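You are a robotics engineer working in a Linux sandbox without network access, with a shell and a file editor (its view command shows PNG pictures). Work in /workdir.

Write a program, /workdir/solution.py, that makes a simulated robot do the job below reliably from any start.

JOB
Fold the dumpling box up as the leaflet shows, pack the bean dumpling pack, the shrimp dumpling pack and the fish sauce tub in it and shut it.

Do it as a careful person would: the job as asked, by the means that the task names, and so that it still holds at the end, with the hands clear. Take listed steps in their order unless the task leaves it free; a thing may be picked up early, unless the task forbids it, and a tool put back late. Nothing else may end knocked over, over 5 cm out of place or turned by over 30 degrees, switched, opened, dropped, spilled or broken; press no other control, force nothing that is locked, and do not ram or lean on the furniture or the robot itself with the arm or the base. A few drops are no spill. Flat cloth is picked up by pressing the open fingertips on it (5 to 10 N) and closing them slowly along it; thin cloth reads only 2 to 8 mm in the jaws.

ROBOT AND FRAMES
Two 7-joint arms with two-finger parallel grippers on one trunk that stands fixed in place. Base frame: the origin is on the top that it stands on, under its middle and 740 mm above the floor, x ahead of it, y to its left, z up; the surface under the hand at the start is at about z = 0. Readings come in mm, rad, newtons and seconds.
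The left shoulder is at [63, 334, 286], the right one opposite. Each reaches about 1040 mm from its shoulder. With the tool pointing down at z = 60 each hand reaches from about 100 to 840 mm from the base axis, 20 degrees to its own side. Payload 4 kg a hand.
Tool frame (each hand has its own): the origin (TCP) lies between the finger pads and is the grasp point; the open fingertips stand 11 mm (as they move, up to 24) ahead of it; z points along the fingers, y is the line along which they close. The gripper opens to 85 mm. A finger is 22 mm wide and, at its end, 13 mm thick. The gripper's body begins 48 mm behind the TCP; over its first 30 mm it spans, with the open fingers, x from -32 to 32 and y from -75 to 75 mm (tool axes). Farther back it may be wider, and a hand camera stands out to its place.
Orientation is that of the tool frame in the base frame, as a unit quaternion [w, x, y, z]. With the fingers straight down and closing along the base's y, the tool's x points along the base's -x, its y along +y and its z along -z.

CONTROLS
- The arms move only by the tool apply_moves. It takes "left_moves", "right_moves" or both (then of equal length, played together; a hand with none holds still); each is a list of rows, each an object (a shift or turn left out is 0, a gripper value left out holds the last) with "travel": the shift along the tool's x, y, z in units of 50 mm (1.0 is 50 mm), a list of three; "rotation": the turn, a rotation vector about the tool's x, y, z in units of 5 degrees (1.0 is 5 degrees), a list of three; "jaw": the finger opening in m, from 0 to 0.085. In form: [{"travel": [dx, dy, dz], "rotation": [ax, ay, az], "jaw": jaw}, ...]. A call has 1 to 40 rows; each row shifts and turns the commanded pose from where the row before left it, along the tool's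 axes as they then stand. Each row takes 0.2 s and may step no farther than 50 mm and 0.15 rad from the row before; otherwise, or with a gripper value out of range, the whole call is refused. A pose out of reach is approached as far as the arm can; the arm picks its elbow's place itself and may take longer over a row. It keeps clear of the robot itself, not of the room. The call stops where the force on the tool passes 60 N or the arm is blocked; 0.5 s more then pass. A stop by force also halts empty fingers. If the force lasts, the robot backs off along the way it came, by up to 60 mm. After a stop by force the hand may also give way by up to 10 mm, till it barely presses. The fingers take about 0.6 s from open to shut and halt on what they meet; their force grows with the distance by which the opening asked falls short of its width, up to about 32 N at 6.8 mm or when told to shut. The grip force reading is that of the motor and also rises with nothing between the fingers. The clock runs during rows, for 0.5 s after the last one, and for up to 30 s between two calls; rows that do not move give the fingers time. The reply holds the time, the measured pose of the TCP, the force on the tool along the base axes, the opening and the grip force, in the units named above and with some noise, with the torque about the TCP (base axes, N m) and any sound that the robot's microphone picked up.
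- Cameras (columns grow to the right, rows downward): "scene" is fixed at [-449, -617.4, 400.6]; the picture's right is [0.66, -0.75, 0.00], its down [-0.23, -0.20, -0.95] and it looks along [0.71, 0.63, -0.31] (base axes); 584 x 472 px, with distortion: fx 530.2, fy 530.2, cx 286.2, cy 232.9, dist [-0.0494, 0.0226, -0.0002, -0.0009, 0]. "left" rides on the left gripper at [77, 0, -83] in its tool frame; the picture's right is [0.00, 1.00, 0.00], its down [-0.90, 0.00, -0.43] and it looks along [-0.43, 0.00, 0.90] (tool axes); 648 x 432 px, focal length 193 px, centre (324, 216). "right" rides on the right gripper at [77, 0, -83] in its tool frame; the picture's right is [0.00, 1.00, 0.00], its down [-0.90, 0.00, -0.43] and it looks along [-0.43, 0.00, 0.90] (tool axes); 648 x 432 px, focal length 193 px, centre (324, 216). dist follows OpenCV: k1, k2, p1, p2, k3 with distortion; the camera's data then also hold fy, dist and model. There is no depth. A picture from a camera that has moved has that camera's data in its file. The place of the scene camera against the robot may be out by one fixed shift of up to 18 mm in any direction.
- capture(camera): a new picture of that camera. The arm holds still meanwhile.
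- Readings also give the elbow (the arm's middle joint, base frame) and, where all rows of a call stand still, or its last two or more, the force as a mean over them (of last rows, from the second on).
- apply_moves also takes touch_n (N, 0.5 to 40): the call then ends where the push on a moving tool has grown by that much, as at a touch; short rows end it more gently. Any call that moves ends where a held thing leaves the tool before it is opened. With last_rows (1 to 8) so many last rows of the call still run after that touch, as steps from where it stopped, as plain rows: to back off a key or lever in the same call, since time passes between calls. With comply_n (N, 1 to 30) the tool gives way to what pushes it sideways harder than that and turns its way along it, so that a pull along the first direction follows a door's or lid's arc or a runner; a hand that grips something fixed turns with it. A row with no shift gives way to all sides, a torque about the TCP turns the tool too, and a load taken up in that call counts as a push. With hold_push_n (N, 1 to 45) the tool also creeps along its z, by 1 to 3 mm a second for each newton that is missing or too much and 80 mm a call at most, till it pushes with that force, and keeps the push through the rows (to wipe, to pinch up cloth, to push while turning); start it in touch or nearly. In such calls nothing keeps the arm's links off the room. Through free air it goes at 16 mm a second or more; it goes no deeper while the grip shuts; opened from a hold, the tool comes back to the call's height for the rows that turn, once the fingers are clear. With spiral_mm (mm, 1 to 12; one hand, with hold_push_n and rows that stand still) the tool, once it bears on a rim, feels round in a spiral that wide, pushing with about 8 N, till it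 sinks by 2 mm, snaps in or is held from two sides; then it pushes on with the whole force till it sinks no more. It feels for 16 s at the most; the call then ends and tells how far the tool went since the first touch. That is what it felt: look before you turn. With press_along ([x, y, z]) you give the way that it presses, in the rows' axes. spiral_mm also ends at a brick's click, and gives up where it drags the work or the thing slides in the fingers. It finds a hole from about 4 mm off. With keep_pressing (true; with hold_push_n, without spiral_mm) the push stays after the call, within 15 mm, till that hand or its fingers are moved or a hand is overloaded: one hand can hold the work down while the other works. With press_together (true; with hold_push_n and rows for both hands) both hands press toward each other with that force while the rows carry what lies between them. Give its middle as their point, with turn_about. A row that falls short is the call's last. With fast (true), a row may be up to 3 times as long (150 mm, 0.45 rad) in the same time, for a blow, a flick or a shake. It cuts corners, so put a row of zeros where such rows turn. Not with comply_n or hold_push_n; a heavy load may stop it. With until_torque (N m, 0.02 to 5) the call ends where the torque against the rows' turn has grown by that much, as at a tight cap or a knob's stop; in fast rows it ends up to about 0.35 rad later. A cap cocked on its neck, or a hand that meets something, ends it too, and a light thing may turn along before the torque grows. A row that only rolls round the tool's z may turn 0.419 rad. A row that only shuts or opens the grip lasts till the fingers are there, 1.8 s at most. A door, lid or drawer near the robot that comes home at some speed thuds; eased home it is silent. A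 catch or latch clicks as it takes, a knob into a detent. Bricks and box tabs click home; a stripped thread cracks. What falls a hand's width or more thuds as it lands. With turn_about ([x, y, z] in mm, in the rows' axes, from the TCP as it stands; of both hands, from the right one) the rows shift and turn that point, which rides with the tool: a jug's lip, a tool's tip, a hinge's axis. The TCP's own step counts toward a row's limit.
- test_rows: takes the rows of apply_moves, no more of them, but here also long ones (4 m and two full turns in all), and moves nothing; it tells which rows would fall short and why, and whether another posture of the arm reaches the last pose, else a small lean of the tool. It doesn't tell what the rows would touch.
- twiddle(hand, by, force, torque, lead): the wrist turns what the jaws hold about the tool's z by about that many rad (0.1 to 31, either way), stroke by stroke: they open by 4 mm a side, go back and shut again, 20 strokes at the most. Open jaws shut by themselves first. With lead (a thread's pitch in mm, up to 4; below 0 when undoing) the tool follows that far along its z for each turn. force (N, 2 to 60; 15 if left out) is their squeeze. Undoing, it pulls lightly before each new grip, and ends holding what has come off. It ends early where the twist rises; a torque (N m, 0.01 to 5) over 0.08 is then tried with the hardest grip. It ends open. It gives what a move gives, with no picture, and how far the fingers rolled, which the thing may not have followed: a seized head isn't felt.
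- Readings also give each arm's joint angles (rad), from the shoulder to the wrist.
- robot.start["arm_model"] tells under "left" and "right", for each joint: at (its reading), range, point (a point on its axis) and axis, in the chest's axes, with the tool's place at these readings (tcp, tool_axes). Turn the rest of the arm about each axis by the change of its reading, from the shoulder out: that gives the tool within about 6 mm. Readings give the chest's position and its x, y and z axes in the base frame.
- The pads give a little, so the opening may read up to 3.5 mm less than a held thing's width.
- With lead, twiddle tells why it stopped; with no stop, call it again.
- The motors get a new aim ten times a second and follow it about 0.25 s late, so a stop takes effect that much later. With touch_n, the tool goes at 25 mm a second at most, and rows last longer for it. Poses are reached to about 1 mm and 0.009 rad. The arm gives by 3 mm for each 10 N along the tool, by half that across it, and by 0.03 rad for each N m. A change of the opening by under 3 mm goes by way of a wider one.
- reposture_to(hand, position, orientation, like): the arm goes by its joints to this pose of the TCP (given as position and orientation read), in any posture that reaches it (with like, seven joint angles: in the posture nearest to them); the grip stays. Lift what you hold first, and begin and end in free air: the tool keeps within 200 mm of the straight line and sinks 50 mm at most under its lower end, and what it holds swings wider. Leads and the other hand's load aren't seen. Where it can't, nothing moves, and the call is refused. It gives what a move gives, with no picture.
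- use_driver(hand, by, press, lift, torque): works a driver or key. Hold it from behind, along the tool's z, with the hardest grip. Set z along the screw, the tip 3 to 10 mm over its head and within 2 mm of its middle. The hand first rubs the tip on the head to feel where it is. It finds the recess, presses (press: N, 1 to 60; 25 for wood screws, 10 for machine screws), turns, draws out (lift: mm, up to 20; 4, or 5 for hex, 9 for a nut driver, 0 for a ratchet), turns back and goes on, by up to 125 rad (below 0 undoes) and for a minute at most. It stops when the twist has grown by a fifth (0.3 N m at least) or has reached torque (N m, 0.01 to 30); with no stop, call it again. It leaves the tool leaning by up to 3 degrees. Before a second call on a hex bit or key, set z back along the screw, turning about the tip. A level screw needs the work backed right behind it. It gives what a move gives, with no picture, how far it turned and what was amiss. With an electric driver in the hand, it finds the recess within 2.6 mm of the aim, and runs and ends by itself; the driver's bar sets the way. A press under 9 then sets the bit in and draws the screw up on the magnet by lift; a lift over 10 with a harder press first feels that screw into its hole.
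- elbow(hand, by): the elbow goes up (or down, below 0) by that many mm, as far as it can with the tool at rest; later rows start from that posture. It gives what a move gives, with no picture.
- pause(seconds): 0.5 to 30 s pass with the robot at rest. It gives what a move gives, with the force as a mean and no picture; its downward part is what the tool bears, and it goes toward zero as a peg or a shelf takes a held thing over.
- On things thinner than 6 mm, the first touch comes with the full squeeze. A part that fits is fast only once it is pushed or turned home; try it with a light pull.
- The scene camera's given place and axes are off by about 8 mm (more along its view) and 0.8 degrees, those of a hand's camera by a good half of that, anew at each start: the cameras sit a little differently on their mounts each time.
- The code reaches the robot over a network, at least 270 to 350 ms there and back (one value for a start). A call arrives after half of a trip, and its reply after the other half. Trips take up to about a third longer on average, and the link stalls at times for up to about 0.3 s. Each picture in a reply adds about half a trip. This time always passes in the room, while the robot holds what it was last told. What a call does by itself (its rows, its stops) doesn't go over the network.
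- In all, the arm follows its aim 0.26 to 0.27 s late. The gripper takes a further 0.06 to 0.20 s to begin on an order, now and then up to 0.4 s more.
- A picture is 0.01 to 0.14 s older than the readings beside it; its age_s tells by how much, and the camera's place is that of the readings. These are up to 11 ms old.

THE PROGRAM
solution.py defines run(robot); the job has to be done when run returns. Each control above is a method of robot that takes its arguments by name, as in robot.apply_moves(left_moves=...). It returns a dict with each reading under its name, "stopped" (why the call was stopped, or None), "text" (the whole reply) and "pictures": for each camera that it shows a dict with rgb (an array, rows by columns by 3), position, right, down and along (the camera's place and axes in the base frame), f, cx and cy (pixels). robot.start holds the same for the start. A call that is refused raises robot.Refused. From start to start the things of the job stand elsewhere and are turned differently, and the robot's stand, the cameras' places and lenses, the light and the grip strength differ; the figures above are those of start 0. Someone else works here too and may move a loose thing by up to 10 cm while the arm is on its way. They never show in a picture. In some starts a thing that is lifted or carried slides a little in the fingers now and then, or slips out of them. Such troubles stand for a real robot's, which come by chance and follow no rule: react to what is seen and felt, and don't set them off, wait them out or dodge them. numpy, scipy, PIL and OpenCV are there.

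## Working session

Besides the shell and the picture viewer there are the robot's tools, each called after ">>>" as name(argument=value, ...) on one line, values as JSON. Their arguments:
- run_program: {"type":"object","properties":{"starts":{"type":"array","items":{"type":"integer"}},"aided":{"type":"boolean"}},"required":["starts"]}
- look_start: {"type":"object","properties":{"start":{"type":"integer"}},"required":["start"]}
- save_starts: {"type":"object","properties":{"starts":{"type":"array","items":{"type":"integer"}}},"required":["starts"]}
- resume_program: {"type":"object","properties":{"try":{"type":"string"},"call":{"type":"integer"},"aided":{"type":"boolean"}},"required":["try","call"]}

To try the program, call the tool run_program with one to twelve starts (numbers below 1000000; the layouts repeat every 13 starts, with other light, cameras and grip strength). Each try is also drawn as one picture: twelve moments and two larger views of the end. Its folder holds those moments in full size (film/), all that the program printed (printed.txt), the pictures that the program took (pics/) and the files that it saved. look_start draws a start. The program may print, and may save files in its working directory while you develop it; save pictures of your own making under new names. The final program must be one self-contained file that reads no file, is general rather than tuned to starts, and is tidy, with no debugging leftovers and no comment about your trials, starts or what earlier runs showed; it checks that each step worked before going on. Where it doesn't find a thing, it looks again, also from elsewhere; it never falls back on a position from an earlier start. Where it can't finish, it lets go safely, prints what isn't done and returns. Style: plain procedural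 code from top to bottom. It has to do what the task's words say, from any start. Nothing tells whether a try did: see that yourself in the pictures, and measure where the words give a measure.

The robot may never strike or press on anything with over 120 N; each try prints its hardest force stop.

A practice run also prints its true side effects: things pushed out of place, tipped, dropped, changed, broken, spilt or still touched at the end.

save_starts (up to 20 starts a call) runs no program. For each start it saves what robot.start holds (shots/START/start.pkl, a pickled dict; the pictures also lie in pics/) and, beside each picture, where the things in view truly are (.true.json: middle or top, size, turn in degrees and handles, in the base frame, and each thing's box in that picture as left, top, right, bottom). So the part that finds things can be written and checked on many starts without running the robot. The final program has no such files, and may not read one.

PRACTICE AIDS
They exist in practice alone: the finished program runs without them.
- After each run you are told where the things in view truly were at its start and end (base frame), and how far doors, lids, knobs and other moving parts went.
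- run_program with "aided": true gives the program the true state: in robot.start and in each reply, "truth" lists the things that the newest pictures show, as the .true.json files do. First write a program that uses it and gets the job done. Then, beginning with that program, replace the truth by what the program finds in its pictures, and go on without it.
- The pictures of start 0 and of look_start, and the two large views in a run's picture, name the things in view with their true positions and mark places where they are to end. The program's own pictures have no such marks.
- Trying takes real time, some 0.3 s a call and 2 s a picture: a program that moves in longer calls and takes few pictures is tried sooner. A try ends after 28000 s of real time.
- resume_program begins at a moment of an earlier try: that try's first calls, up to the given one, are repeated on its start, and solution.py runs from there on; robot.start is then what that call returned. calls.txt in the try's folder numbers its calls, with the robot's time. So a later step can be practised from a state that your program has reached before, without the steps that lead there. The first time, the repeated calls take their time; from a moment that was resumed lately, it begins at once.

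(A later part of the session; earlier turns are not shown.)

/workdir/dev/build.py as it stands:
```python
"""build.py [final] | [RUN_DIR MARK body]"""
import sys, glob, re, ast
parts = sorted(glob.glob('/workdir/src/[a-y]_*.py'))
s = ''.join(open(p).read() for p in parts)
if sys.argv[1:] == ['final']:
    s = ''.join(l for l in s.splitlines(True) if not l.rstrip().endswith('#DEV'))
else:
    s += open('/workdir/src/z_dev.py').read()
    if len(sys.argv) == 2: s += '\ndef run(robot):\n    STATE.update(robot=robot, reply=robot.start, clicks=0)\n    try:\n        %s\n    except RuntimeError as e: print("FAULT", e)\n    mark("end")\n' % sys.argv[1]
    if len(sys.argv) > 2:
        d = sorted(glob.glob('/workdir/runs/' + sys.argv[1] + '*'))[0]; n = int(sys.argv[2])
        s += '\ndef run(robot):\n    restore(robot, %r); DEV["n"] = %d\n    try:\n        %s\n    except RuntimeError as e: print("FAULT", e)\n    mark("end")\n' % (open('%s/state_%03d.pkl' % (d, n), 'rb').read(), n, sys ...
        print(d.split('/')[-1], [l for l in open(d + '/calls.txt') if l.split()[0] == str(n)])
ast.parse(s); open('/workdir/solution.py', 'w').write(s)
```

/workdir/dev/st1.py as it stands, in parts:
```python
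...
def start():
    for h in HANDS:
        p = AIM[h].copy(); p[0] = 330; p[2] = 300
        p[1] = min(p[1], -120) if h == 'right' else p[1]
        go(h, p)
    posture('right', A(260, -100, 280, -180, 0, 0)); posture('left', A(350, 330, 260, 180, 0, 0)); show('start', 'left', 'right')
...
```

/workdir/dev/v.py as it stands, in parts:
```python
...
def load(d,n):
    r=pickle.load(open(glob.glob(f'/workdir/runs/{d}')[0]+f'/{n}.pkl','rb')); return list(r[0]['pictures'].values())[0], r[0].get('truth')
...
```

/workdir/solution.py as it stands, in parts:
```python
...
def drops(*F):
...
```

>>> resume_program(try="056_start27", call=206, aided=true)

```text
start 27: the program ran to its end; ended at 819 s after 108 calls; force stops 0; side effects: none; picture: runs/062_start27/film.png
truly, at the start (base frame, mm): dumpling box middle [123.0, 165.0, 1.0], turned -99.0 degrees; bean dumpling pack middle [178.0, -255.0, 9.0], turned 60.0 degrees; dumpling box inside top [127.0, 164.0, 2.0], turned -99.0 degrees; shrimp dumpling pack middle [78.0, -226.0, 9.0], turned 120.0 degrees; fish sauce tub middle [164.0, -104.0, 9.0], turned -105.0 degrees; leaflet middle [355.0, -289.0, 133.0], turned -95.0 degrees; dumpling box tuck flap middle [377.0, 126.0, 1.0], turned to -0.0 degrees (shut 90.0, open 0.0); dumpling box left lid wing middle [311.0, 240.0, 1.0], turned to 0.0 degrees (shut 90.0, open 0.0); dumpling box lid middle [295.0, 138.0, 1.0], turned to -0.0 degrees (shut 90.0, open 0.0); dumpling box right lid wing middle [280.0, 36.0, 1.0], turned to 0.0 degrees (shut 90.0, open 0.0); dumpling box back wall middle [209.0, 151.0, 1.0], turned to -0.0 degrees (shut 90.0, open 0.0); dumpling box left back ear middle [224.0, 258.0, 1.0], turned to 0.0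 degrees (shut 90.0, open 0.0); dumpling box right back ear middle [191.0, 46.0, 1.0], turned to 0.0 degrees (shut 90.0, open 0.0); dumpling box left outer wall middle [141.0, 283.0, 1.0], turned to -0.0 degrees (shut 90.0, open 0.0); dumpling box left wall top middle [147.0, 319.0, 1.0], turned to 0.0 degrees (shut 90.0, open 0.0); dumpling box left inner wall middle [152.0, 355.0, 1.0], turned to 0.0 degrees (shut 90.0, open 0.0)
truly, at the end (base frame, mm): dumpling box middle [207.0, 303.0, 1.0], turned -89.0 degrees; bean dumpling pack middle [436.0, 315.0, 11.0], turned 68.0 degrees; dumpling box inside top [211.0, 303.0, 2.0], turned -89.0 degrees; shrimp dumpling pack middle [410.0, 264.0, 20.0], turned 158.0 degrees; fish sauce tub middle [448.0, 345.0, 28.0], turned -108.0 degrees; dumpling box left lid wing middle [380.0, 409.0, 1.0], turned to 0.3 degrees (shut 90.0, open 0.0); dumpling box left back ear middle [292.0, 412.0, 1.0], turned to 0.2 degrees (shut 90.0, open 0.0); dumpling box lid middle [381.0, 306.0, 1.0], turned to 0.0 degrees (shut 90.0, open 0.0); dumpling box back wall middle [295.0, 304.0, 1.0], turned to -0.1 degrees (shut 90.0, open 0.0); dumpling box left outer wall middle [206.0, 423.0, 1.0], turned to -0.0 degrees (shut 90.0, open 0.0); dumpling box tuck flap middle [464.0, 307.0, 1.0], turned to 0.0 degrees (shut 90.0, open 0.0); dumpling box left wall top middle [205.0, 459.0, 1.0], turned to 0.0 degrees (shut 90.0, open 0.0); dumpling box left inner wall middle [205.0, 495.0, 1.0], turned to 0.0 degrees (shut 90.0, open 0.0); dumpling box right lid wing middle [383.0, 203.0, 1.0], turned to 0.0 degrees (shut 90.0, open 0.0); dumpling box right back ear middle [295.0, 197.0, 1.0], turned to 0.5 degrees (shut 90.0, open 0.0); leaflet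 middle [355.0, -289.0, 133.0], turned -95.0 degrees
truly, parts that move: dumpling box tuck flap turns from 90 (shut) to 0 (open) degrees: -0 at the start, -0 to 0.7 on the way, 0 at the end; dumpling box left lid wing turns from 90 (shut) to 0 (open) degrees: 0 at the start, 0 to 0.3 on the way, 0.3 at the end; dumpling box lid turns from 90 (shut) to 0 (open) degrees: -0 at the start, -0.1 to 0.1 on the way, 0 at the end; dumpling box right lid wing turns from 90 (shut) to 0 (open) degrees: 0 at the start, 0 to 0.5 on the way, 0 at the end; dumpling box back wall turns from 90 (shut) to 0 (open) degrees: -0 at the start, -0.1 to 0.1 on the way, -0.1 at the end; dumpling box left back ear turns from 90 (shut) to 0 (open) degrees: 0 at the start, 0 to 0.5 on the way, 0.2 at the end; dumpling box right back ear turns from 90 (shut) to 0 (open) degrees: 0 at the start, 0 to 0.5 on the way, 0.5 at the end; dumpling box left outer wall turns from 90 (shut) to 0 (open) degrees: -0 at the start, -0 to 0.1 on the way, -0 at the end
FAULT the box was lost from sight
```

```bash
cd /workdir && cat > dev/mkdrop.py <<'EOF'
import pickle,subprocess,sys
plan=eval(sys.argv[1])
T={tuple(round(x) for x in pickle.load(open(f'/workdir/shots/{s}/start.pkl','rb'))['left_position']+pickle.load(open(f'/workdir/shots/{s}/start.pkl','rb'))['right_position']):d for s,d in plan.items()}
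subprocess.run(['python3','/workdir/dev/build.py'])
open('/workdir/solution.py','a').write('''
_run = run
def run(robot):
    T = %r
    drops(*T[min(T, key=lambda k: np.linalg.norm(np.r_[robot.start['left_position'], robot.start['right_position']] - k))])
    _run(robot)
''' % T)
EOF
python3 dev/mkdrop.py "{1017:[0.3,0.42],1090:[0.52],1021:[0.62],1071:[0.78],1027:[None,0.7],1014:[None,0.85],1052:[None,None,0.42,0.55],1094:[None,None,0.72]}"; tail -8 solution.py
```

```text
        go('left', AIM['left'] + f * (end - AIM['left'])); log('DROP', f); grip('left', width + 6); go('left', end)
    globals()['set_down'] = fake

_run = run
def run(robot):
    T = {(410, 357, 290, 375, -29, 294): [0.3, 0.42], (412, 354, 321, 375, -28, 241): [0.52], (403, 222, 341, 422, -180, 282): [0.62], (371, 60, 264, 411, -356, 281): [0.78], (367, 82, 341, 431, -331, 269): [None, 0.7], (363, 98, 341, 355, -292, 341): [None, 0.85], (433, 156, 258, 388, -247, 252): [None, None, 0.42, 0.55], (393, 238, 331, 354, -128, 341): [None, None, 0.72]}
    drops(*T[min(T, key=lambda k: np.linalg.norm(np.r_[robot.start['left_position'], robot.start['right_position']] - k))])
    _run(robot)
```

>>> run_program(starts=[1017,1090,1021,1071,1027,1014,1052,1094], aided=true)

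```text
start 1017: the program ran to its end; ended at 1091 s after 400 calls; force stops 0; side effects: none; picture: runs/063_start1017/film.png
truly, at the start (base frame, mm): dumpling box middle [93.0, 164.0, 1.0], turned -108.0 degrees; bean dumpling pack middle [168.0, -77.0, 9.0], turned 36.0 degrees; dumpling box inside top [97.0, 163.0, 2.0], turned -108.0 degrees; shrimp dumpling pack middle [79.0, -206.0, 9.0], turned -174.0 degrees; fish sauce tub middle [215.0, 63.0, 11.0], turned 164.0 degrees; leaflet middle [371.0, -208.0, 133.0], turned -92.0 degrees; dumpling box tuck flap middle [337.0, 84.0, 1.0], turned to 0.0 degrees (shut 90.0, open 0.0); dumpling box right lid wing middle [227.0, 12.0, 1.0], turned to 0.0 degrees (shut 90.0, open 0.0); dumpling box lid middle [258.0, 110.0, 1.0], turned to 0.0 degrees (shut 90.0, open 0.0); dumpling box left lid wing middle [291.0, 208.0, 1.0], turned to 0.0 degrees (shut 90.0, open 0.0); dumpling box left back ear middle [208.0, 239.0, 1.0], turned to 0.0 degrees (shut 90.0, open 0.0); dumpling box right back ear middle [141.0, 36.0, 1.0], turned to 0.0 degrees (shut 90.0, open 0.0); dumpling box left inner wall middle [152.0, 347.0, 1.0], turned to 0.0 degrees (shut 90.0, open 0.0); dumpling box back wall middle [176.0, 137.0, 1.0], turned to -0.0 degrees (shut 90.0, open 0.0); dumpling box left wall top middle [141.0, 313.0, 1.0], turned to 0.0 degrees (shut 90.0, open 0.0); dumpling box left outer wall middle [130.0, 278.0, 1.0], turned to -0.0 degrees (shut 90.0, open 0.0)
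truly, at the end (base frame, mm): dumpling box left wall top middle [439.0, 433.0, 69.0], turned to 90.3 degrees (shut 90.0, open 0.0); dumpling box lid middle [444.0, 350.0, 69.0], turned to 91.5 degrees (shut 90.0, open 0.0); dumpling box left lid wing middle [442.0, 424.0, 44.0], turned to 96.6 degrees (shut 90.0, open 0.0); dumpling box tuck flap middle [391.0, 348.0, 38.0], turned to 88.0 degrees (shut 90.0, open 0.0); dumpling box front wall middle [388.0, 348.0, 35.0], turned to 90.2 degrees (shut 90.0, open 0.0); dumpling box left inner wall middle [439.0, 430.0, 36.0], turned to 89.1 degrees (shut 90.0, open 0.0); dumpling box left outer wall middle [439.0, 436.0, 35.0], turned to 89.6 degrees (shut 90.0, open 0.0); dumpling box right wall top middle [444.0, 266.0, 69.0], turned to 89.4 degrees (shut 90.0, open 0.0); dumpling box back wall middle [496.0, 351.0, 35.0], turned to 88.4 degrees (shut 90.0, open 0.0); dumpling box right lid wing middle [446.0, 276.0, 44.0], turned to 99.5 degrees (shut 90.0, open 0.0); dumpling box right inner wall middle [443.0, 269.0, 36.0], turned to 90.0 degrees (shut 90.0, open 0.0); dumpling box right outer wall middle [444.0, 264.0, 35.0], turned to 89.6 degrees (shut 90.0, open 0.0); leaflet middle [371.0, -208.0, 133.0], turned -92.0 degrees
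truly, parts that move: dumpling box tuck flap turns from 90 (shut) to 0 (open) degrees: 0 at the start, 0 to 113.1 on the way, 88 at the end; dumpling box right lid wing turns from 90 (shut) to 0 (open) degrees: 0 at the start, 0 to 172 on the way, 99.5 at the end; dumpling box lid turns from 90 (shut) to 0 (open) degrees: 0 at the start, -2.8 to 91.5 on the way, 91.5 at the end; dumpling box left lid wing turns from 90 (shut) to 0 (open) degrees: 0 at the start, 0 to 172 on the way, 96.6 at the end; dumpling box left back ear turns from 90 (shut) to 0 (open) degrees: 0 at the start, 0 to 172 on the way, 89.5 at the end; dumpling box right back ear turns from 90 (shut) to 0 (open) degrees: 0 at the start, 0 to 172 on the way, 89.6 at the end; dumpling box left inner wall turns from 90 (shut) to 0 (open) degrees: 0 at the start, 0 to 107 on the way, 89.1 at the end; dumpling box back wall turns from 90 (shut) to 0 (open) degrees: -0 at the start, -0.1 to 90.1 on the way, 88.4 at the end
The box is folded, packed and shut.

start 1090: the program ran to its end; ended at 892 s after 335 calls; force stops 0; side effects: none; picture: runs/063_start1090/film.png
truly, at the start (base frame, mm): dumpling box middle [188.0, 205.0, 1.0], turned -79.0 degrees; bean dumpling pack middle [66.0, -217.0, 9.0], turned 157.0 degrees; dumpling box inside top [192.0, 206.0, 2.0], turned -79.0 degrees; shrimp dumpling pack middle [113.0, -58.0, 9.0], turned 48.0 degrees; fish sauce tub middle [206.0, -122.0, 9.0], turned 9.0 degrees; leaflet middle [394.0, -143.0, 133.0], turned -91.0 degrees; dumpling box right inner wall middle [225.0, 16.0, 1.0], turned to 0.0 degrees (shut 90.0, open 0.0); dumpling box right lid wing middle [379.0, 137.0, 1.0], turned to 0.0 degrees (shut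 90.0, open 0.0); dumpling box right back ear middle [293.0, 116.0, 1.0], turned to 0.0 degrees (shut 90.0, open 0.0); dumpling box right wall top middle [218.0, 51.0, 1.0], turned to 0.0 degrees (shut 90.0, open 0.0); dumpling box right outer wall middle [211.0, 87.0, 1.0], turned to -0.0 degrees (shut 90.0, open 0.0); dumpling box left lid wing middle [340.0, 339.0, 1.0], turned to 0.0 degrees (shut 90.0, open 0.0); dumpling box tuck flap middle [441.0, 253.0, 1.0], turned to -0.0 degrees (shut 90.0, open 0.0); dumpling box lid middle [359.0, 238.0, 1.0], turned to -0.0 degrees (shut 90.0, open 0.0); dumpling box left back ear middle [252.0, 326.0, 1.0], turned to 0.0 degrees (shut 90.0, open 0.0); dumpling box back wall middle [274.0, 221.0, 1.0], turned to -0.0 degrees (shut 90.0, open 0.0)
truly, at the end (base frame, mm): dumpling box middle [445.0, 346.0, 1.0], turned -90.0 degrees; bean dumpling pack middle [410.0, 266.0, 79.0], turned -113.0 degrees; dumpling box inside top [449.0, 346.0, 2.0], turned -90.0 degrees; shrimp dumpling pack middle [113.0, -58.0, 9.0], turned 48.0 degrees; fish sauce tub middle [206.0, -122.0, 9.0], turned 9.0 degrees; dumpling box tuck flap middle [497.0, 346.0, 205.0], turned to 0.6 degrees (shut 90.0, open 0.0); dumpling box lid middle [498.0, 346.0, 121.0], turned to 0.6 degrees (shut 90.0, open 0.0); dumpling box left lid wing middle [498.0, 450.0, 122.0], turned to 1.1 degrees (shut 90.0, open 0.0); dumpling box right lid wing middle [498.0, 243.0, 122.0], turned to 0.5 degrees (shut 90.0, open 0.0); dumpling box left wall top middle [445.0, 430.0, 69.0], turned to 91.0 degrees (shut 90.0, open 0.0); dumpling box right wall top middle [445.0, 263.0, 69.0], turned to 89.2 degrees (shut 90.0, open 0.0); dumpling box front wall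 middle [392.0, 346.0, 35.0], turned to 89.5 degrees (shut 90.0, open 0.0); dumpling box left inner wall middle [445.0, 428.0, 36.0], turned to 89.3 degrees (shut 90.0, open 0.0); dumpling box right inner wall middle [445.0, 266.0, 36.0], turned to 90.1 degrees (shut 90.0, open 0.0); dumpling box left outer wall middle [445.0, 432.0, 35.0], turned to 89.6 degrees (shut 90.0, open 0.0); dumpling box right outer wall middle [445.0, 260.0, 35.0], turned to 89.6 degrees (shut 90.0, open 0.0)
truly, parts that move: dumpling box right inner wall turns from 90 (shut) to 0 (open) degrees: 0 at the start, 0 to 105.7 on the way, 90.1 at the end; dumpling box right lid wing turns from 90 (shut) to 0 (open) degrees: 0 at the start, 0 to 0.6 on the way, 0.5 at the end; dumpling box right back ear turns from 90 (shut) to 0 (open) degrees: 0 at the start, 0 to 172 on the way, 89.8 at the end; dumpling box right wall top turns from 90 (shut) to 0 (open) degrees: 0 at the start, 0 to 103 on the way, 89.2 at the end; dumpling box right outer wall turns from 90 (shut) to 0 (open) degrees: -0 at the start, -0.1 to 90.4 on the way, 89.6 at the end; dumpling box left lid wing turns from 90 (shut) to 0 (open) degrees: 0 at the start, 0 to 1.2 on the way, 1.1 at the end; dumpling box tuck flap turns from 90 (shut) to 0 (open) degrees: -0 at the start, -0 to 0.8 on the way, 0.6 at the end; dumpling box lid turns from 90 (shut) to 0 (open) degrees: -0 at the start, -0 to 1 on the way, 0.6 at the end
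Stopped: the bean dumpling pack could not be put in the box. Not done: pack the three items; shut the lid

start 1021: the program ran to its end; ended at 483 s after 193 calls; force stops 1, the hardest at 65 N; side effects: none; picture: runs/063_start1021/film.png
truly, at the start (base frame, mm): dumpling box middle [93.0, 166.0, 1.0], turned -87.0 degrees; bean dumpling pack middle [34.0, -218.0, 9.0], turned 121.0 degrees; shrimp dumpling pack middle [172.0, -230.0, 9.0], turned -20.0 degrees; fish sauce tub middle [198.0, -25.0, 9.0], turned -121.0 degrees; leaflet middle [355.0, -291.0, 133.0], turned -93.0 degrees; dumpling box tuck flap middle [350.0, 180.0, 1.0], turned to -0.0 degrees (shut 90.0, open 0.0); dumpling box lid middle [267.0, 175.0, 1.0], turned to -0.0 degrees (shut 90.0, open 0.0); dumpling box left lid wing middle [262.0, 278.0, 1.0], turned to 0.0 degrees (shut 90.0, open 0.0); dumpling box right lid wing middle [273.0, 72.0, 1.0], turned to 0.0 degrees (shut 90.0, open 0.0); dumpling box back wall middle [181.0, 171.0, 1.0], turned to -0.0 degrees (shut 90.0, open 0.0); dumpling box left back ear middle [173.0, 277.0, 1.0], turned to 0.0 degrees (shut 90.0, open 0.0); dumpling box right back ear middle [185.0, 64.0, 1.0], turned to 0.0 degrees (shut 90.0, open 0.0)
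truly, at the end (base frame, mm): dumpling box middle [444.0, 347.0, 1.0], turned -91.0 degrees; bean dumpling pack middle [34.0, -218.0, 9.0], turned 121.0 degrees; dumpling box inside top [448.0, 347.0, 2.0], turned -91.0 degrees; shrimp dumpling pack middle [172.0, -230.0, 9.0], turned -20.0 degrees; fish sauce tub middle [198.0, -25.0, 9.0], turned -121.0 degrees; dumpling box right wall top middle [443.0, 264.0, 69.0], turned to 89.6 degrees (shut 90.0, open 0.0); dumpling box right lid wing middle [495.0, 244.0, 122.0], turned to 0.9 degrees (shut 90.0, open 0.0); dumpling box right front ear middle [412.0, 264.0, 34.0], turned to 89.5 degrees (shut 90.0, open 0.0); dumpling box right inner wall middle [443.0, 266.0, 36.0], turned to 89.9 degrees (shut 90.0, open 0.0); dumpling box right outer wall middle [443.0, 261.0, 35.0], turned to 89.6 degrees (shut 90.0, open 0.0); dumpling box lid middle [496.0, 347.0, 121.0], turned to 0.9 degrees (shut 90.0, open 0.0); dumpling box front wall middle [389.0, 348.0, 35.0], turned to 87.3 degrees (shut 90.0, open 0.0); dumpling box tuck flap middle [495.0, 347.0, 205.0], turned to 0.4 degrees (shut 90.0, open 0.0); dumpling box left lid wing middle [497.0, 450.0, 122.0], turned to 0.1 degrees (shut 90.0, open 0.0); dumpling box left inner wall middle [446.0, 505.0, 79.0], turned to 1.0 degrees (shut 90.0, open 0.0); dumpling box back wall middle [498.0, 347.0, 35.0], turned to 90.1 degrees (shut 90.0, open 0.0)
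truly, parts that move: dumpling box tuck flap turns from 90 (shut) to 0 (open) degrees: -0 at the start, -0 to 0.6 on the way, 0.4 at the end; dumpling box lid turns from 90 (shut) to 0 (open) degrees: -0 at the start, -0 to 1.1 on the way, 0.9 at the end; dumpling box left lid wing turns from 90 (shut) to 0 (open) degrees: 0 at the start, 0 to 0.9 on the way, 0.1 at the end; dumpling box right lid wing turns from 90 (shut) to 0 (open) degrees: 0 at the start, 0 to 1.1 on the way, 0.9 at the end; dumpling box back wall turns from 90 (shut) to 0 (open) degrees: -0 at the start, -0.1 to 90.2 on the way, 90.1 at the end; dumpling box left back ear turns from 90 (shut) to 0 (open) degrees: 0 at the start, 0 to 172 on the way, 92.2 at the end; dumpling box right back ear turns from 90 (shut) to 0 (open) degrees: 0 at the start, 0 to 172 on the way, 89.5 at the end; dumpling box right inner wall turns from 90 (shut) to 0 (open) degrees: 0 at the start, 0 to 105.7 on the way, 89.9 at the end
Stopped: an arm could not go its way. Not done: lock the side walls; pack the three items; shut the lid

start 1071: the program ran to its end; ended at 965 s after 358 calls; force stops 0; side effects: none; picture: runs/063_start1071/film.png
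truly, at the start (base frame, mm): dumpling box middle [178.0, 130.0, 1.0], turned -75.0 degrees; bean dumpling pack middle [21.0, -162.0, 9.0], turned 168.0 degrees; dumpling box inside top [181.0, 131.0, 2.0], turned -75.0 degrees; shrimp dumpling pack middle [146.0, -169.0, 9.0], turned 118.0 degrees; fish sauce tub middle [162.0, -319.0, 9.0], turned 122.0 degrees; leaflet middle [381.0, -280.0, 133.0], turned -95.0 degrees; dumpling box right lid wing middle [373.0, 76.0, 1.0], turned to 0.0 degrees (shut 90.0, open 0.0); dumpling box right back ear middle [288.0, 49.0, 1.0], turned to 0.0 degrees (shut 90.0, open 0.0); dumpling box lid middle [346.0, 176.0, 1.0], turned to -0.0 degrees (shut 90.0, open 0.0); dumpling box back wall middle [262.0, 153.0, 1.0], turned to -0.0 degrees (shut 90.0, open 0.0); dumpling box tuck flap middle [426.0, 197.0, 1.0], turned to -0.0 degrees (shut 90.0, open 0.0); dumpling box right outer wall middle [209.0, 14.0, 1.0], turned to -0.0 degrees (shut 90.0, open 0.0); dumpling box right wall top middle [218.0, -21.0, 1.0], turned to 0.0 degrees (shut 90.0, open 0.0); dumpling box right inner wall middle [228.0, -55.0, 1.0], turned to 0.0 degrees (shut 90.0, open 0.0); dumpling box left lid wing middle [319.0, 275.0, 1.0], turned to 0.0 degrees (shut 90.0, open 0.0); dumpling box left back ear middle [233.0, 256.0, 1.0], turned to 0.0 degrees (shut 90.0, open 0.0)
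truly, at the end (base frame, mm): shrimp dumpling pack middle [449.0, 351.0, 19.0], turned 173.0 degrees; fish sauce tub middle [455.0, 402.0, 11.0], turned -49.0 degrees; leaflet middle [381.0, -280.0, 133.0], turned -95.0 degrees; cross slat middle [169.0, -585.0, 15.0], turned 0.0 degrees; cross slat middle [169.0, -641.0, 15.0], turned 0.0 degrees
truly, parts that move: dumpling box right lid wing turns from 90 (shut) to 0 (open) degrees: 0 at the start, 0 to 0.6 on the way, 0.5 at the end; dumpling box right back ear turns from 90 (shut) to 0 (open) degrees: 0 at the start, 0 to 172 on the way, 89.5 at the end; dumpling box lid turns from 90 (shut) to 0 (open) degrees: -0 at the start, -0 to 1.5 on the way, 0.5 at the end; dumpling box back wall turns from 90 (shut) to 0 (open) degrees: -0 at the start, -0.1 to 90.1 on the way, 90 at the end; dumpling box tuck flap turns from 90 (shut) to 0 (open) degrees: -0 at the start, -0 to 0.7 on the way, 0.4 at the end; dumpling box right outer wall turns from 90 (shut) to 0 (open) degrees: -0 at the start, -0.1 to 90.4 on the way, 89.6 at the end; dumpling box right wall top turns from 90 (shut) to 0 (open) degrees: 0 at the start, 0 to 103.1 on the way, 89.7 at the end; dumpling box right inner wall turns from 90 (shut) to 0 (open) degrees: 0 at the start, 0 to 107.3 on the way, 89.7 at the end
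Stopped: an arm could not go its way. Not done: pack the three items; shut the lid

start 1027: the program ran to its end; ended at 1002 s after 368 calls; force stops 0; side effects: none; picture: runs/063_start1027/film.png
truly, at the start (base frame, mm): dumpling box middle [168.0, 161.0, 1.0], turned -90.0 degrees; bean dumpling pack middle [183.0, -280.0, 9.0], turned 75.0 degrees; dumpling box inside top [172.0, 161.0, 2.0], turned -90.0 degrees; shrimp dumpling pack middle [122.0, -185.0, 9.0], turned 179.0 degrees; fish sauce tub middle [15.0, -201.0, 9.0], turned -102.0 degrees; leaflet middle [398.0, -230.0, 133.0], turned -89.0 degrees; dumpling box right lid wing middle [342.0, 58.0, 1.0], turned to 0.0 degrees (shut 90.0, open 0.0); dumpling box lid middle [341.0, 161.0, 1.0], turned to -0.0 degrees (shut 90.0, open 0.0); dumpling box tuck flap middle [425.0, 162.0, 1.0], turned to -0.0 degrees (shut 90.0, open 0.0); dumpling box right back ear middle [254.0, 54.0, 1.0], turned to 0.0 degrees (shut 90.0, open 0.0); dumpling box back wall middle [255.0, 161.0, 1.0], turned to -0.0 degrees (shut 90.0, open 0.0); dumpling box left lid wing middle [342.0, 264.0, 1.0], turned to 0.0 degrees (shut 90.0, open 0.0); dumpling box right outer wall middle [168.0, 41.0, 1.0], turned to -0.0 degrees (shut 90.0, open 0.0); dumpling box right wall top middle [168.0, 4.0, 1.0], turned to 0.0 degrees (shut 90.0, open 0.0); dumpling box left back ear middle [253.0, 268.0, 1.0], turned to 0.0 degrees (shut 90.0, open 0.0); dumpling box right inner wall middle [168.0, -32.0, 1.0], turned to 0.0 degrees (shut 90.0, open 0.0)
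truly, at the end (base frame, mm): dumpling box middle [445.0, 349.0, 1.0], turned -90.0 degrees; bean dumpling pack middle [447.0, 350.0, 11.0], turned 173.0 degrees; dumpling box inside top [449.0, 349.0, 2.0], turned -90.0 degrees; shrimp dumpling pack middle [431.0, 306.0, 21.0], turned -7.0 degrees; fish sauce tub middle [138.0, -45.0, 9.0], turned 6.0 degrees; dumpling box tuck flap middle [497.0, 349.0, 205.0], turned to 0.4 degrees (shut 90.0, open 0.0); dumpling box lid middle [498.0, 349.0, 121.0], turned to 0.4 degrees (shut 90.0, open 0.0); dumpling box left lid wing middle [498.0, 452.0, 122.0], turned to 1.1 degrees (shut 90.0, open 0.0); dumpling box right lid wing middle [498.0, 246.0, 122.0], turned to 0.3 degrees (shut 90.0, open 0.0); dumpling box left wall top middle [445.0, 433.0, 69.0], turned to 90.0 degrees (shut 90.0, open 0.0); dumpling box right wall top middle [445.0, 265.0, 69.0], turned to 89.1 degrees (shut 90.0, open 0.0); dumpling box front wall middle [391.0, 349.0, 35.0], turned to 89.4 degrees (shut 90.0, open 0.0); dumpling box right front ear middle [415.0, 265.0, 34.0], turned to 89.5 degrees (shut 90.0, open 0.0); dumpling box left inner wall middle [445.0, 430.0, 36.0], turned to 90.2 degrees (shut 90.0, open 0.0); dumpling box right inner wall middle [445.0, 268.0, 36.0], turned to 90.2 degrees (shut 90.0, open 0.0); dumpling box left outer wall middle [445.0, 435.0, 35.0], turned to 89.6 degrees (shut 90.0, open 0.0)
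truly, parts that move: dumpling box right lid wing turns from 90 (shut) to 0 (open) degrees: 0 at the start, 0 to 0.4 on the way, 0.3 at the end; dumpling box lid turns from 90 (shut) to 0 (open) degrees: -0 at the start, -0 to 1.5 on the way, 0.4 at the end; dumpling box tuck flap turns from 90 (shut) to 0 (open) degrees: -0 at the start, -0 to 0.6 on the way, 0.4 at the end; dumpling box right back ear turns from 90 (shut) to 0 (open) degrees: 0 at the start, 0 to 172 on the way, 89.5 at the end; dumpling box back wall turns from 90 (shut) to 0 (open) degrees: -0 at the start, -0.1 to 90.1 on the way, 90 at the end; dumpling box left lid wing turns from 90 (shut) to 0 (open) degrees: 0 at the start, 0 to 1.2 on the way, 1.1 at the end; dumpling box right outer wall turns from 90 (shut) to 0 (open) degrees: -0 at the start, -0.8 to 90.4 on the way, 89.6 at the end; dumpling box right wall top turns from 90 (shut) to 0 (open) degrees: 0 at the start, 0 to 103 on the way, 89.1 at the end
Stopped: the fish sauce tub could not be put in the box. Not done: pack the three items; shut the lid

start 1014: the program ran to its end; ended at 869 s after 325 calls; force stops 0; side effects: none; picture: runs/063_start1014/film.png
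truly, at the start (base frame, mm): dumpling box middle [168.0, 161.0, 1.0], turned -90.0 degrees; bean dumpling pack middle [183.0, -280.0, 9.0], turned 75.0 degrees; dumpling box inside top [172.0, 161.0, 2.0], turned -90.0 degrees; shrimp dumpling pack middle [122.0, -185.0, 9.0], turned 179.0 degrees; fish sauce tub middle [15.0, -201.0, 9.0], turned -102.0 degrees; leaflet middle [393.0, -228.0, 133.0], turned -89.0 degrees; dumpling box right lid wing middle [342.0, 58.0, 1.0], turned to 0.0 degrees (shut 90.0, open 0.0); dumpling box lid middle [341.0, 161.0, 1.0], turned to -0.0 degrees (shut 90.0, open 0.0); dumpling box tuck flap middle [425.0, 162.0, 1.0], turned to -0.0 degrees (shut 90.0, open 0.0); dumpling box right back ear middle [254.0, 54.0, 1.0], turned to 0.0 degrees (shut 90.0, open 0.0); dumpling box back wall middle [255.0, 161.0, 1.0], turned to -0.0 degrees (shut 90.0, open 0.0); dumpling box left lid wing middle [342.0, 264.0, 1.0], turned to 0.0 degrees (shut 90.0, open 0.0); dumpling box left back ear middle [253.0, 268.0, 1.0], turned to 0.0 degrees (shut 90.0, open 0.0); dumpling box right outer wall middle [168.0, 41.0, 1.0], turned to -0.0 degrees (shut 90.0, open 0.0); dumpling box right wall top middle [168.0, 4.0, 1.0], turned to 0.0 degrees (shut 90.0, open 0.0); dumpling box right inner wall middle [168.0, -32.0, 1.0], turned to 0.0 degrees (shut 90.0, open 0.0)
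truly, at the end (base frame, mm): dumpling box left wall top middle [436.0, 433.0, 69.0], turned to 90.6 degrees (shut 90.0, open 0.0); dumpling box lid middle [441.0, 349.0, 69.0], turned to 91.4 degrees (shut 90.0, open 0.0); dumpling box left lid wing middle [438.0, 423.0, 43.0], turned to 99.5 degrees (shut 90.0, open 0.0); dumpling box tuck flap middle [389.0, 347.0, 37.0], turned to 88.2 degrees (shut 90.0, open 0.0); dumpling box front wall middle [386.0, 347.0, 35.0], turned to 90.2 degrees (shut 90.0, open 0.0); dumpling box left inner wall middle [436.0, 430.0, 36.0], turned to 88.8 degrees (shut 90.0, open 0.0); dumpling box left outer wall middle [436.0, 435.0, 35.0], turned to 89.6 degrees (shut 90.0, open 0.0); dumpling box right wall top middle [443.0, 266.0, 69.0], turned to 88.5 degrees (shut 90.0, open 0.0); dumpling box back wall middle [493.0, 352.0, 35.0], turned to 89.2 degrees (shut 90.0, open 0.0); dumpling box right lid wing middle [445.0, 271.0, 43.0], turned to 88.1 degrees (shut 90.0, open 0.0); dumpling box right inner wall middle [443.0, 268.0, 36.0], turned to 91.8 degrees (shut 90.0, open 0.0); dumpling box right outer wall middle [443.0, 263.0, 35.0], turned to 89.6 degrees (shut 90.0, open 0.0); leaflet middle [393.0, -228.0, 133.0], turned -89.0 degrees
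truly, parts that move: dumpling box right lid wing turns from 90 (shut) to 0 (open) degrees: 0 at the start, 0 to 172 on the way, 88.1 at the end; dumpling box lid turns from 90 (shut) to 0 (open) degrees: -0 at the start, -2.2 to 91.4 on the way, 91.4 at the end; dumpling box tuck flap turns from 90 (shut) to 0 (open) degrees: -0 at the start, -0 to 113.1 on the way, 88.2 at the end; dumpling box right back ear turns from 90 (shut) to 0 (open) degrees: 0 at the start, 0 to 172 on the way, 89.5 at the end; dumpling box back wall turns from 90 (shut) to 0 (open) degrees: -0 at the start, -0.1 to 90.1 on the way, 89.2 at the end; dumpling box left lid wing turns from 90 (shut) to 0 (open) degrees: 0 at the start, 0 to 172 on the way, 99.5 at the end; dumpling box left back ear turns from 90 (shut) to 0 (open) degrees: 0 at the start, 0 to 172 on the way, 89.5 at the end; dumpling box right outer wall turns from 90 (shut) to 0 (open) degrees: -0 at the start, -0.3 to 90.4 on the way, 89.6 at the end
The box is folded, packed and shut.

start 1052: the program ran to its end; ended at 1035 s after 375 calls; force stops 0; side effects: none; picture: runs/063_start1052/film.png
truly, at the start (base frame, mm): dumpling box middle [103.0, 153.0, 1.0], turned -83.0 degrees; bean dumpling pack middle [156.0, -285.0, 9.0], turned -176.0 degrees; dumpling box inside top [107.0, 154.0, 2.0], turned -83.0 degrees; shrimp dumpling pack middle [110.0, -155.0, 9.0], turned -179.0 degrees; fish sauce tub middle [203.0, -127.0, 9.0], turned 0.0 degrees; leaflet middle [387.0, -228.0, 133.0], turned -89.0 degrees; dumpling box tuck flap middle [358.0, 185.0, 1.0], turned to -0.0 degrees (shut 90.0, open 0.0); dumpling box lid middle [276.0, 175.0, 1.0], turned to -0.0 degrees (shut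 90.0, open 0.0); dumpling box right lid wing middle [289.0, 73.0, 1.0], turned to 0.0 degrees (shut 90.0, open 0.0); dumpling box left lid wing middle [263.0, 277.0, 1.0], turned to 0.0 degrees (shut 90.0, open 0.0); dumpling box back wall middle [190.0, 164.0, 1.0], turned to -0.0 degrees (shut 90.0, open 0.0); dumpling box right back ear middle [202.0, 58.0, 1.0], turned to 0.0 degrees (shut 90.0, open 0.0); dumpling box left back ear middle [175.0, 270.0, 1.0], turned to 0.0 degrees (shut 90.0, open 0.0); dumpling box right inner wall middle [127.0, -37.0, 1.0], turned to 0.0 degrees (shut 90.0, open 0.0); dumpling box right outer wall middle [118.0, 34.0, 1.0], turned to -0.0 degrees (shut 90.0, open 0.0); dumpling box right wall top middle [123.0, -2.0, 1.0], turned to 0.0 degrees (shut 90.0, open 0.0)
truly, at the end (base frame, mm): dumpling box middle [445.0, 346.0, 1.0], turned -90.0 degrees; bean dumpling pack middle [446.0, 347.0, 11.0], turned -6.0 degrees; dumpling box inside top [449.0, 346.0, 2.0], turned -90.0 degrees; shrimp dumpling pack middle [446.0, 347.0, 28.0], turned 172.0 degrees; fish sauce tub middle [424.0, 300.0, 19.0], turned -53.0 degrees; dumpling box tuck flap middle [497.0, 346.0, 205.0], turned to 0.5 degrees (shut 90.0, open 0.0); dumpling box lid middle [498.0, 346.0, 121.0], turned to 0.6 degrees (shut 90.0, open 0.0); dumpling box left lid wing middle [498.0, 449.0, 122.0], turned to 1.2 degrees (shut 90.0, open 0.0); dumpling box right lid wing middle [498.0, 243.0, 122.0], turned to 0.5 degrees (shut 90.0, open 0.0); dumpling box left wall top middle [446.0, 430.0, 69.0], turned to 90.8 degrees (shut 90.0, open 0.0); dumpling box right wall top middle [445.0, 262.0, 69.0], turned to 88.5 degrees (shut 90.0, open 0.0); dumpling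 box front wall middle [392.0, 346.0, 35.0], turned to 89.3 degrees (shut 90.0, open 0.0); dumpling box left inner wall middle [446.0, 427.0, 36.0], turned to 89.4 degrees (shut 90.0, open 0.0); dumpling box right front ear middle [415.0, 263.0, 34.0], turned to 89.9 degrees (shut 90.0, open 0.0); dumpling box right inner wall middle [445.0, 265.0, 36.0], turned to 90.9 degrees (shut 90.0, open 0.0); dumpling box left outer wall middle [446.0, 432.0, 35.0], turned to 89.6 degrees (shut 90.0, open 0.0)
truly, parts that move: dumpling box tuck flap turns from 90 (shut) to 0 (open) degrees: -0 at the start, -0 to 0.7 on the way, 0.5 at the end; dumpling box lid turns from 90 (shut) to 0 (open) degrees: -0 at the start, -0 to 1.6 on the way, 0.6 at the end; dumpling box right lid wing turns from 90 (shut) to 0 (open) degrees: 0 at the start, 0 to 0.8 on the way, 0.5 at the end; dumpling box left lid wing turns from 90 (shut) to 0 (open) degrees: 0 at the start, 0 to 1.4 on the way, 1.2 at the end; dumpling box back wall turns from 90 (shut) to 0 (open) degrees: -0 at the start, -0.1 to 90.1 on the way, 90 at the end; dumpling box right back ear turns from 90 (shut) to 0 (open) degrees: 0 at the start, 0 to 172 on the way, 89.7 at the end; dumpling box left back ear turns from 90 (shut) to 0 (open) degrees: 0 at the start, 0 to 172 on the way, 89.5 at the end; dumpling box right inner wall turns from 90 (shut) to 0 (open) degrees: 0 at the start, 0 to 106.8 on the way, 90.9 at the end
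Stopped: the fish sauce tub could not be put in the box. Not done: pack the three items; shut the lid

start 1094: the program ran to its end; ended at 912 s after 344 calls; force stops 0; side effects: none; picture: runs/063_start1094/film.png
truly, at the start (base frame, mm): dumpling box middle [70.0, 164.0, 1.0], turned -109.0 degrees; bean dumpling pack middle [114.0, -64.0, 9.0], turned -71.0 degrees; shrimp dumpling pack middle [121.0, -166.0, 9.0], turned -157.0 degrees; fish sauce tub middle [9.0, -230.0, 9.0], turned -99.0 degrees; leaflet middle [343.0, -206.0, 133.0], turned -90.0 degrees; dumpling box left lid wing middle [268.0, 206.0, 1.0], turned to 0.0 degrees (shut 90.0, open 0.0); dumpling box tuck flap middle [314.0, 82.0, 1.0], turned to -0.0 degrees (shut 90.0, open 0.0); dumpling box lid middle [235.0, 109.0, 1.0], turned to -0.0 degrees (shut 90.0, open 0.0); dumpling box left back ear middle [186.0, 238.0, 1.0], turned to 0.0 degrees (shut 90.0, open 0.0); dumpling box right lid wing middle [203.0, 11.0, 1.0], turned to 0.0 degrees (shut 90.0, open 0.0); dumpling box back wall middle [153.0, 136.0, 1.0], turned to -0.0 degrees (shut 90.0, open 0.0); dumpling box left wall top middle [120.0, 312.0, 1.0], turned to 0.0 degrees (shut 90.0, open 0.0); dumpling box left inner wall middle [131.0, 346.0, 1.0], turned to 0.0 degrees (shut 90.0, open 0.0); dumpling box left outer wall middle [108.0, 278.0, 1.0], turned to -0.0 degrees (shut 90.0, open 0.0); dumpling box right back ear middle [117.0, 35.0, 1.0], turned to 0.0 degrees (shut 90.0, open 0.0)
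truly, at the end (base frame, mm): dumpling box middle [395.0, 398.0, 1.0], turned -90.0 degrees; bean dumpling pack middle [136.0, -146.0, 26.0], turned 82.0 degrees; dumpling box inside top [399.0, 398.0, 2.0], turned -90.0 degrees; shrimp dumpling pack middle [132.0, -172.0, 9.0], turned -169.0 degrees; fish sauce tub middle [9.0, -230.0, 9.0], turned -99.0 degrees; dumpling box tuck flap middle [447.0, 398.0, 205.0], turned to 0.5 degrees (shut 90.0, open 0.0); dumpling box lid middle [448.0, 398.0, 121.0], turned to 0.7 degrees (shut 90.0, open 0.0); dumpling box left lid wing middle [448.0, 501.0, 122.0], turned to 1.1 degrees (shut 90.0, open 0.0); dumpling box right lid wing middle [448.0, 295.0, 122.0], turned to 0.5 degrees (shut 90.0, open 0.0); dumpling box left wall top middle [395.0, 482.0, 69.0], turned to 90.5 degrees (shut 90.0, open 0.0); dumpling box right wall top middle [395.0, 314.0, 69.0], turned to 89.9 degrees (shut 90.0, open 0.0); dumpling box front wall middle [341.0, 398.0, 35.0], turned to 88.9 degrees (shut 90.0, open 0.0); dumpling box left inner wall middle [395.0, 480.0, 36.0], turned to 89.8 degrees (shut 90.0, open 0.0); dumpling box right front ear middle [365.0, 315.0, 34.0], turned to 89.5 degrees (shut 90.0, open 0.0); dumpling box right inner wall middle [395.0, 317.0, 36.0], turned to 89.5 degrees (shut 90.0, open 0.0); dumpling box left outer wall middle [395.0, 484.0, 35.0], turned to 89.6 degrees (shut 90.0, open 0.0)
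truly, parts that move: dumpling box left lid wing turns from 90 (shut) to 0 (open) degrees: 0 at the start, 0 to 1.3 on the way, 1.1 at the end; dumpling box tuck flap turns from 90 (shut) to 0 (open) degrees: -0 at the start, -0 to 0.8 on the way, 0.5 at the end; dumpling box lid turns from 90 (shut) to 0 (open) degrees: -0 at the start, -0 to 1.2 on the way, 0.7 at the end; dumpling box left back ear turns from 90 (shut) to 0 (open) degrees: 0 at the start, 0 to 172 on the way, 89.5 at the end; dumpling box right lid wing turns from 90 (shut) to 0 (open) degrees: 0 at the start, 0 to 0.5 on the way, 0.5 at the end; dumpling box back wall turns from 90 (shut) to 0 (open) degrees: -0 at the start, -0.1 to 90.1 on the way, 90 at the end; dumpling box left wall top turns from 90 (shut) to 0 (open) degrees: 0 at the start, 0 to 102.1 on the way, 90.5 at the end; dumpling box left inner wall turns from 90 (shut) to 0 (open) degrees: 0 at the start, 0 to 105.1 on the way, 89.8 at the end
Stopped: the bean dumpling pack could not be put in the box. Not done: pack the three items; shut the lid
```

```bash
cd /workdir; cat dev/sl.sh; grep -n "MARK\|fold_side" runs/063_start1021/log.txt | tail -16 | sed -E 's/ (rbe|rfe|riw|row|rwt|bw)=[-0-9]+//g; s/fold_sides\/fold_side\///' | cut -c1-330; echo; grep "fold_side" runs/056_start33/log.txt | sed -n '27,38p' | sed -E 's/ (rbe|rfe|riw|row|rwt|bw)=[-0-9]+//g; s/fold_sides\/fold_side\///' | cut -c1-260
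```

```text
#!/bin/bash
# short log for the packing / lid part
awk -v a=$2 -v b=$3 '/^#/{n=substr($1,2)+0} n>=a && n<=b' /workdir/runs/$1/log.txt | sed -E 's/(lbe|lfe|liw|low|lwt|rbe|rfe|riw|row|rwt)=[0-9]+ //g; s/(bw|fw)=(89|90|91) //g; s/\. /  /g; s/\.\]/]/g; s/ +/ /g; s/\[ /[/g; s/ \]/]/g; s/ t[0-9]+ [a-z_/]*\/([a-z_]+) / \1 /; s/; the commanded pose.*//; s/np.float64//g; s/([0-9]\.[0-9]{2})[0-9]+/\1/g' | cut -c1-${4:-230}
205:#175 t435 fold_sides/hold_front_wall fw=89 lbe=92 lfe=172 B[446. 345.   1.] y0 t0 | r [-54.6 -56.5  50.7] e[-4.1 -1.5 -1.3] F[-4.5 -5.3  1.4] g1.9 
206:#176 t436 fold_sides/let_go fw=89 lbe=92 lfe=172 B[446. 345.   1.] y0 t0 | l [-52.3  58.3  51.9] e[1.7 1.3 0.9] F[ 2.9  3.2 -0.8] g7.6 
207:#177 t439 fold_sides/let_go/grip fw=89 lbe=92 lfe=154 B[446. 346.   1.] y0 t0 | l [-53.6  57.3  51.2] e[0.4 0.3 0.2] F[ 0.7  0.2 -0.1] g40.4 
208:#178 t441 fold_sides/let_go fw=89 lbe=92 lfe=104 B[446. 346.   1.] y0 t0 | l [-56.5  68.9 124.6] e[-0.7  1.3 -0.7] F[-0.3  0.4  1. ] g40.4 
209:#179 t443 fold_sides/look_at_box/find_box fw=89 lfe=104 B[446. 346.   1.] y0 t0 | l [-81.4  59.7 240.6] e[-0.4 -0.2  0.6] F[-0.8 -0.1  0.8] g85.2 
210:#180 PIC fold_sides/look_at_box/find_box
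212:#181 t449 raise_side_wall fw=89 lfe=104 B[446. 347.   1.] y0 t0 | l [-99.9 159.9 129.6] e[ 0.1 -0.1 -0.4] F[-0.4 -0.1  0.2] g0.0 
213:#182 t450 raise_side_wall fw=89 lfe=104 B[445. 345.  16.] y0 t10 | r [-54.6 -67.5  55.1] e[-1.4  0.7 -0.8] F[-1.9  0.4 -0.9] g1.9 
214:#183 t454 raise_side_wall fw=89 B[446. 345.  17.] y0 t10 | l [-84.6 196.7  27.5] e[ 0.2 -0.6 -1.1] F[ 0.2  0.3 -0.4] g0.0 
215:#184 t456 raise_side_wall fw=89 lfe=104 B[446. 345.  17.] y0 t10 | l [-59.4 196.6  28. ] e[ 0.4 -0.7 -0.6] F[-1.7 -1.6  0.9] g0.0 
216:#185 t458 raise_side_wall fw=90 lfe=104 liw=3 low=18 lwt=3 B[446. 348.   9.] y0 t4 | l [-60.6 189.2  47.6] e[-0.7  0.7  0.1] F[-3.   0.8 -0.2] g0.0 | r [-54.6 -58.6  53.2] e[-1.4  0.2  1.2] F[-5.  -3.5  2.2] g1.9 
217:#186 t459 raise_side_wall fw=90 lfe=103 liw=3 low=22 lwt=4 B[446. 348.   8.] y0 t4 | l [-62.  183.4  54.7] e[-0.1 -0.3 -0.1] F[-1.1  0.3  0.6] g0.0 | r [-54.7 -58.2  52.7] e[0.5 0.6 2.2] F[-1.7 -2.1  3.8] g1.9 
218:#187 t463 raise_side_wall fw=89 lfe=103 liw=4 low=82 lwt=5 B[446. 350.   8.] y0 t4 | l [-55.3 104.2 121.9] e[0.1 0.4 1. ] F[-0.3  0.3  0. ] g0.0 
219:#188 t464 raise_side_wall fw=89 lfe=103 liw=4 low=83 lwt=4 B[446. 350.   7.] y0 t4 | l [-53.8 103.7 120.4] e[-0.4 -0.1 -0.5] F[-0.4  0.6  0.1] g0.0 | r [-54.2 -57.2  52.4] e[-4.   1.6  1.4] F[-6.  -0.1  4.3] g1.9 
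220:#189 t466 roll_inner_wall fw=87 lfe=103 low=90 lwt=4 B[442. 349.  10.] y0 t5 | l [-40.2  91.8 127.1] e[-35.6  27.9  27.3] F[-14.8   2.1   5.2] g0.0 ['stopped in row 7 (left hand): the force on the tool passed its limit at 65 N (the readings are from after the ']
221:MARK 189 fault

#177 t430 fold_sides/let_go fw=89 lbe=92 lfe=172 llw=1 B[446. 341.   1.] y0 t0 | l [-52.1  58.3  51.4] e[1.9 1.3 0.4] F[ 4.  -0.6 -0.4] g7.2 
#178 t432 fold_sides/let_go/grip fw=89 lbe=92 lfe=154 llw=1 B[446. 342.   1.] y0 t0 | l [-55.1  58.1  51.3] e[-1.1  1.1  0.3] F[ 0.5  0.  -0.1] g39.9 
#179 t434 fold_sides/let_go fw=89 lbe=92 lfe=104 llw=1 rlw=1 B[446. 342.   1.] y0 t0 | l [-57.   67.7 125.8] e[-0.6 -0.2  0.4] F[-0.3  0.2  1. ] g39.9 
#180 t436 fold_sides/look_at_box/find_box fw=89 lbe=92 lfe=104 rlw=1 B[446. 342.   1.] y0 t0 | l [-79.9  57.  242.6] e[ 0.8 -3.1  2.6] F[-0.6 -0.2  0.9] g85.4 
#181 PIC fold_sides/look_at_box/find_box
#182 t442 raise_side_wall fw=89 lbe=92 lfe=104 rlw=1 B[446. 342.   1.] y0 t0 | l [-100.2  161.2  129.3] e[-0.2  1.2 -0.7] F[0.  0.1 0. ] g0.2 
#183 t444 raise_side_wall fw=89 lfe=104 rlw=1 B[445. 340.  15.] y0 t9 | r [-54.7 -64.5  57.1] e[-1.4  0.9  0.7] F[-2.2  0.9  0.1] g2.0 
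#184 t446 raise_side_wall fw=89 lfe=104 rlw=1 B[446. 340.  15.] y0 t9 | l [-83.1 196.8  27. ] e[ 1.8 -0.4 -1.6] F[ 0.7  0.6 -0.3] g0.2 
#185 t448 raise_side_wall fw=89 lfe=104 rlw=1 B[446. 340.  15.] y0 t9 | l [-61.4 199.2  28.2] e[-1.5  1.9 -0.4] F[-0.1 -1.  -0.5] g0.2 
#186 t450 raise_side_wall fw=89 lfe=104 liw=2 low=24 lwt=3 rlw=1 B[446. 342.   1.] y0 t0 | l [-62.7 190.1  46.4] e[-2.8  1.6 -1.1] F[-2.2 -0.1  0.2] g0.2 | r [-54.4 -55.2  52.5] e[-1.1  0.7  0.5] F[-5.3 -2.   3.4] g2.0 
#187 t452 raise_side_wall fw=89 lfe=104 liw=4 low=29 lwt=4 rlw=1 B[446. 342.   1.] y0 t0 | l [-62.6 185.1  54.6] e[-0.7  1.5 -0.2] F[0.2 1.3 0.4] g0.2 | r [-54.5 -55.2  52.5] e[0.8 0.7 2. ] F[-3.9 -1.3  4.6] g2.0 
#188 t456 raise_side_wall fw=89 lfe=104 liw=5 llw=1 low=82 lwt=5 B[446. 342.   1.] y0 t0 | l [-56.8 106.  120. ] e[-1.4  2.2 -0.9] F[0.3 0.5 0.1] g0.2 
```

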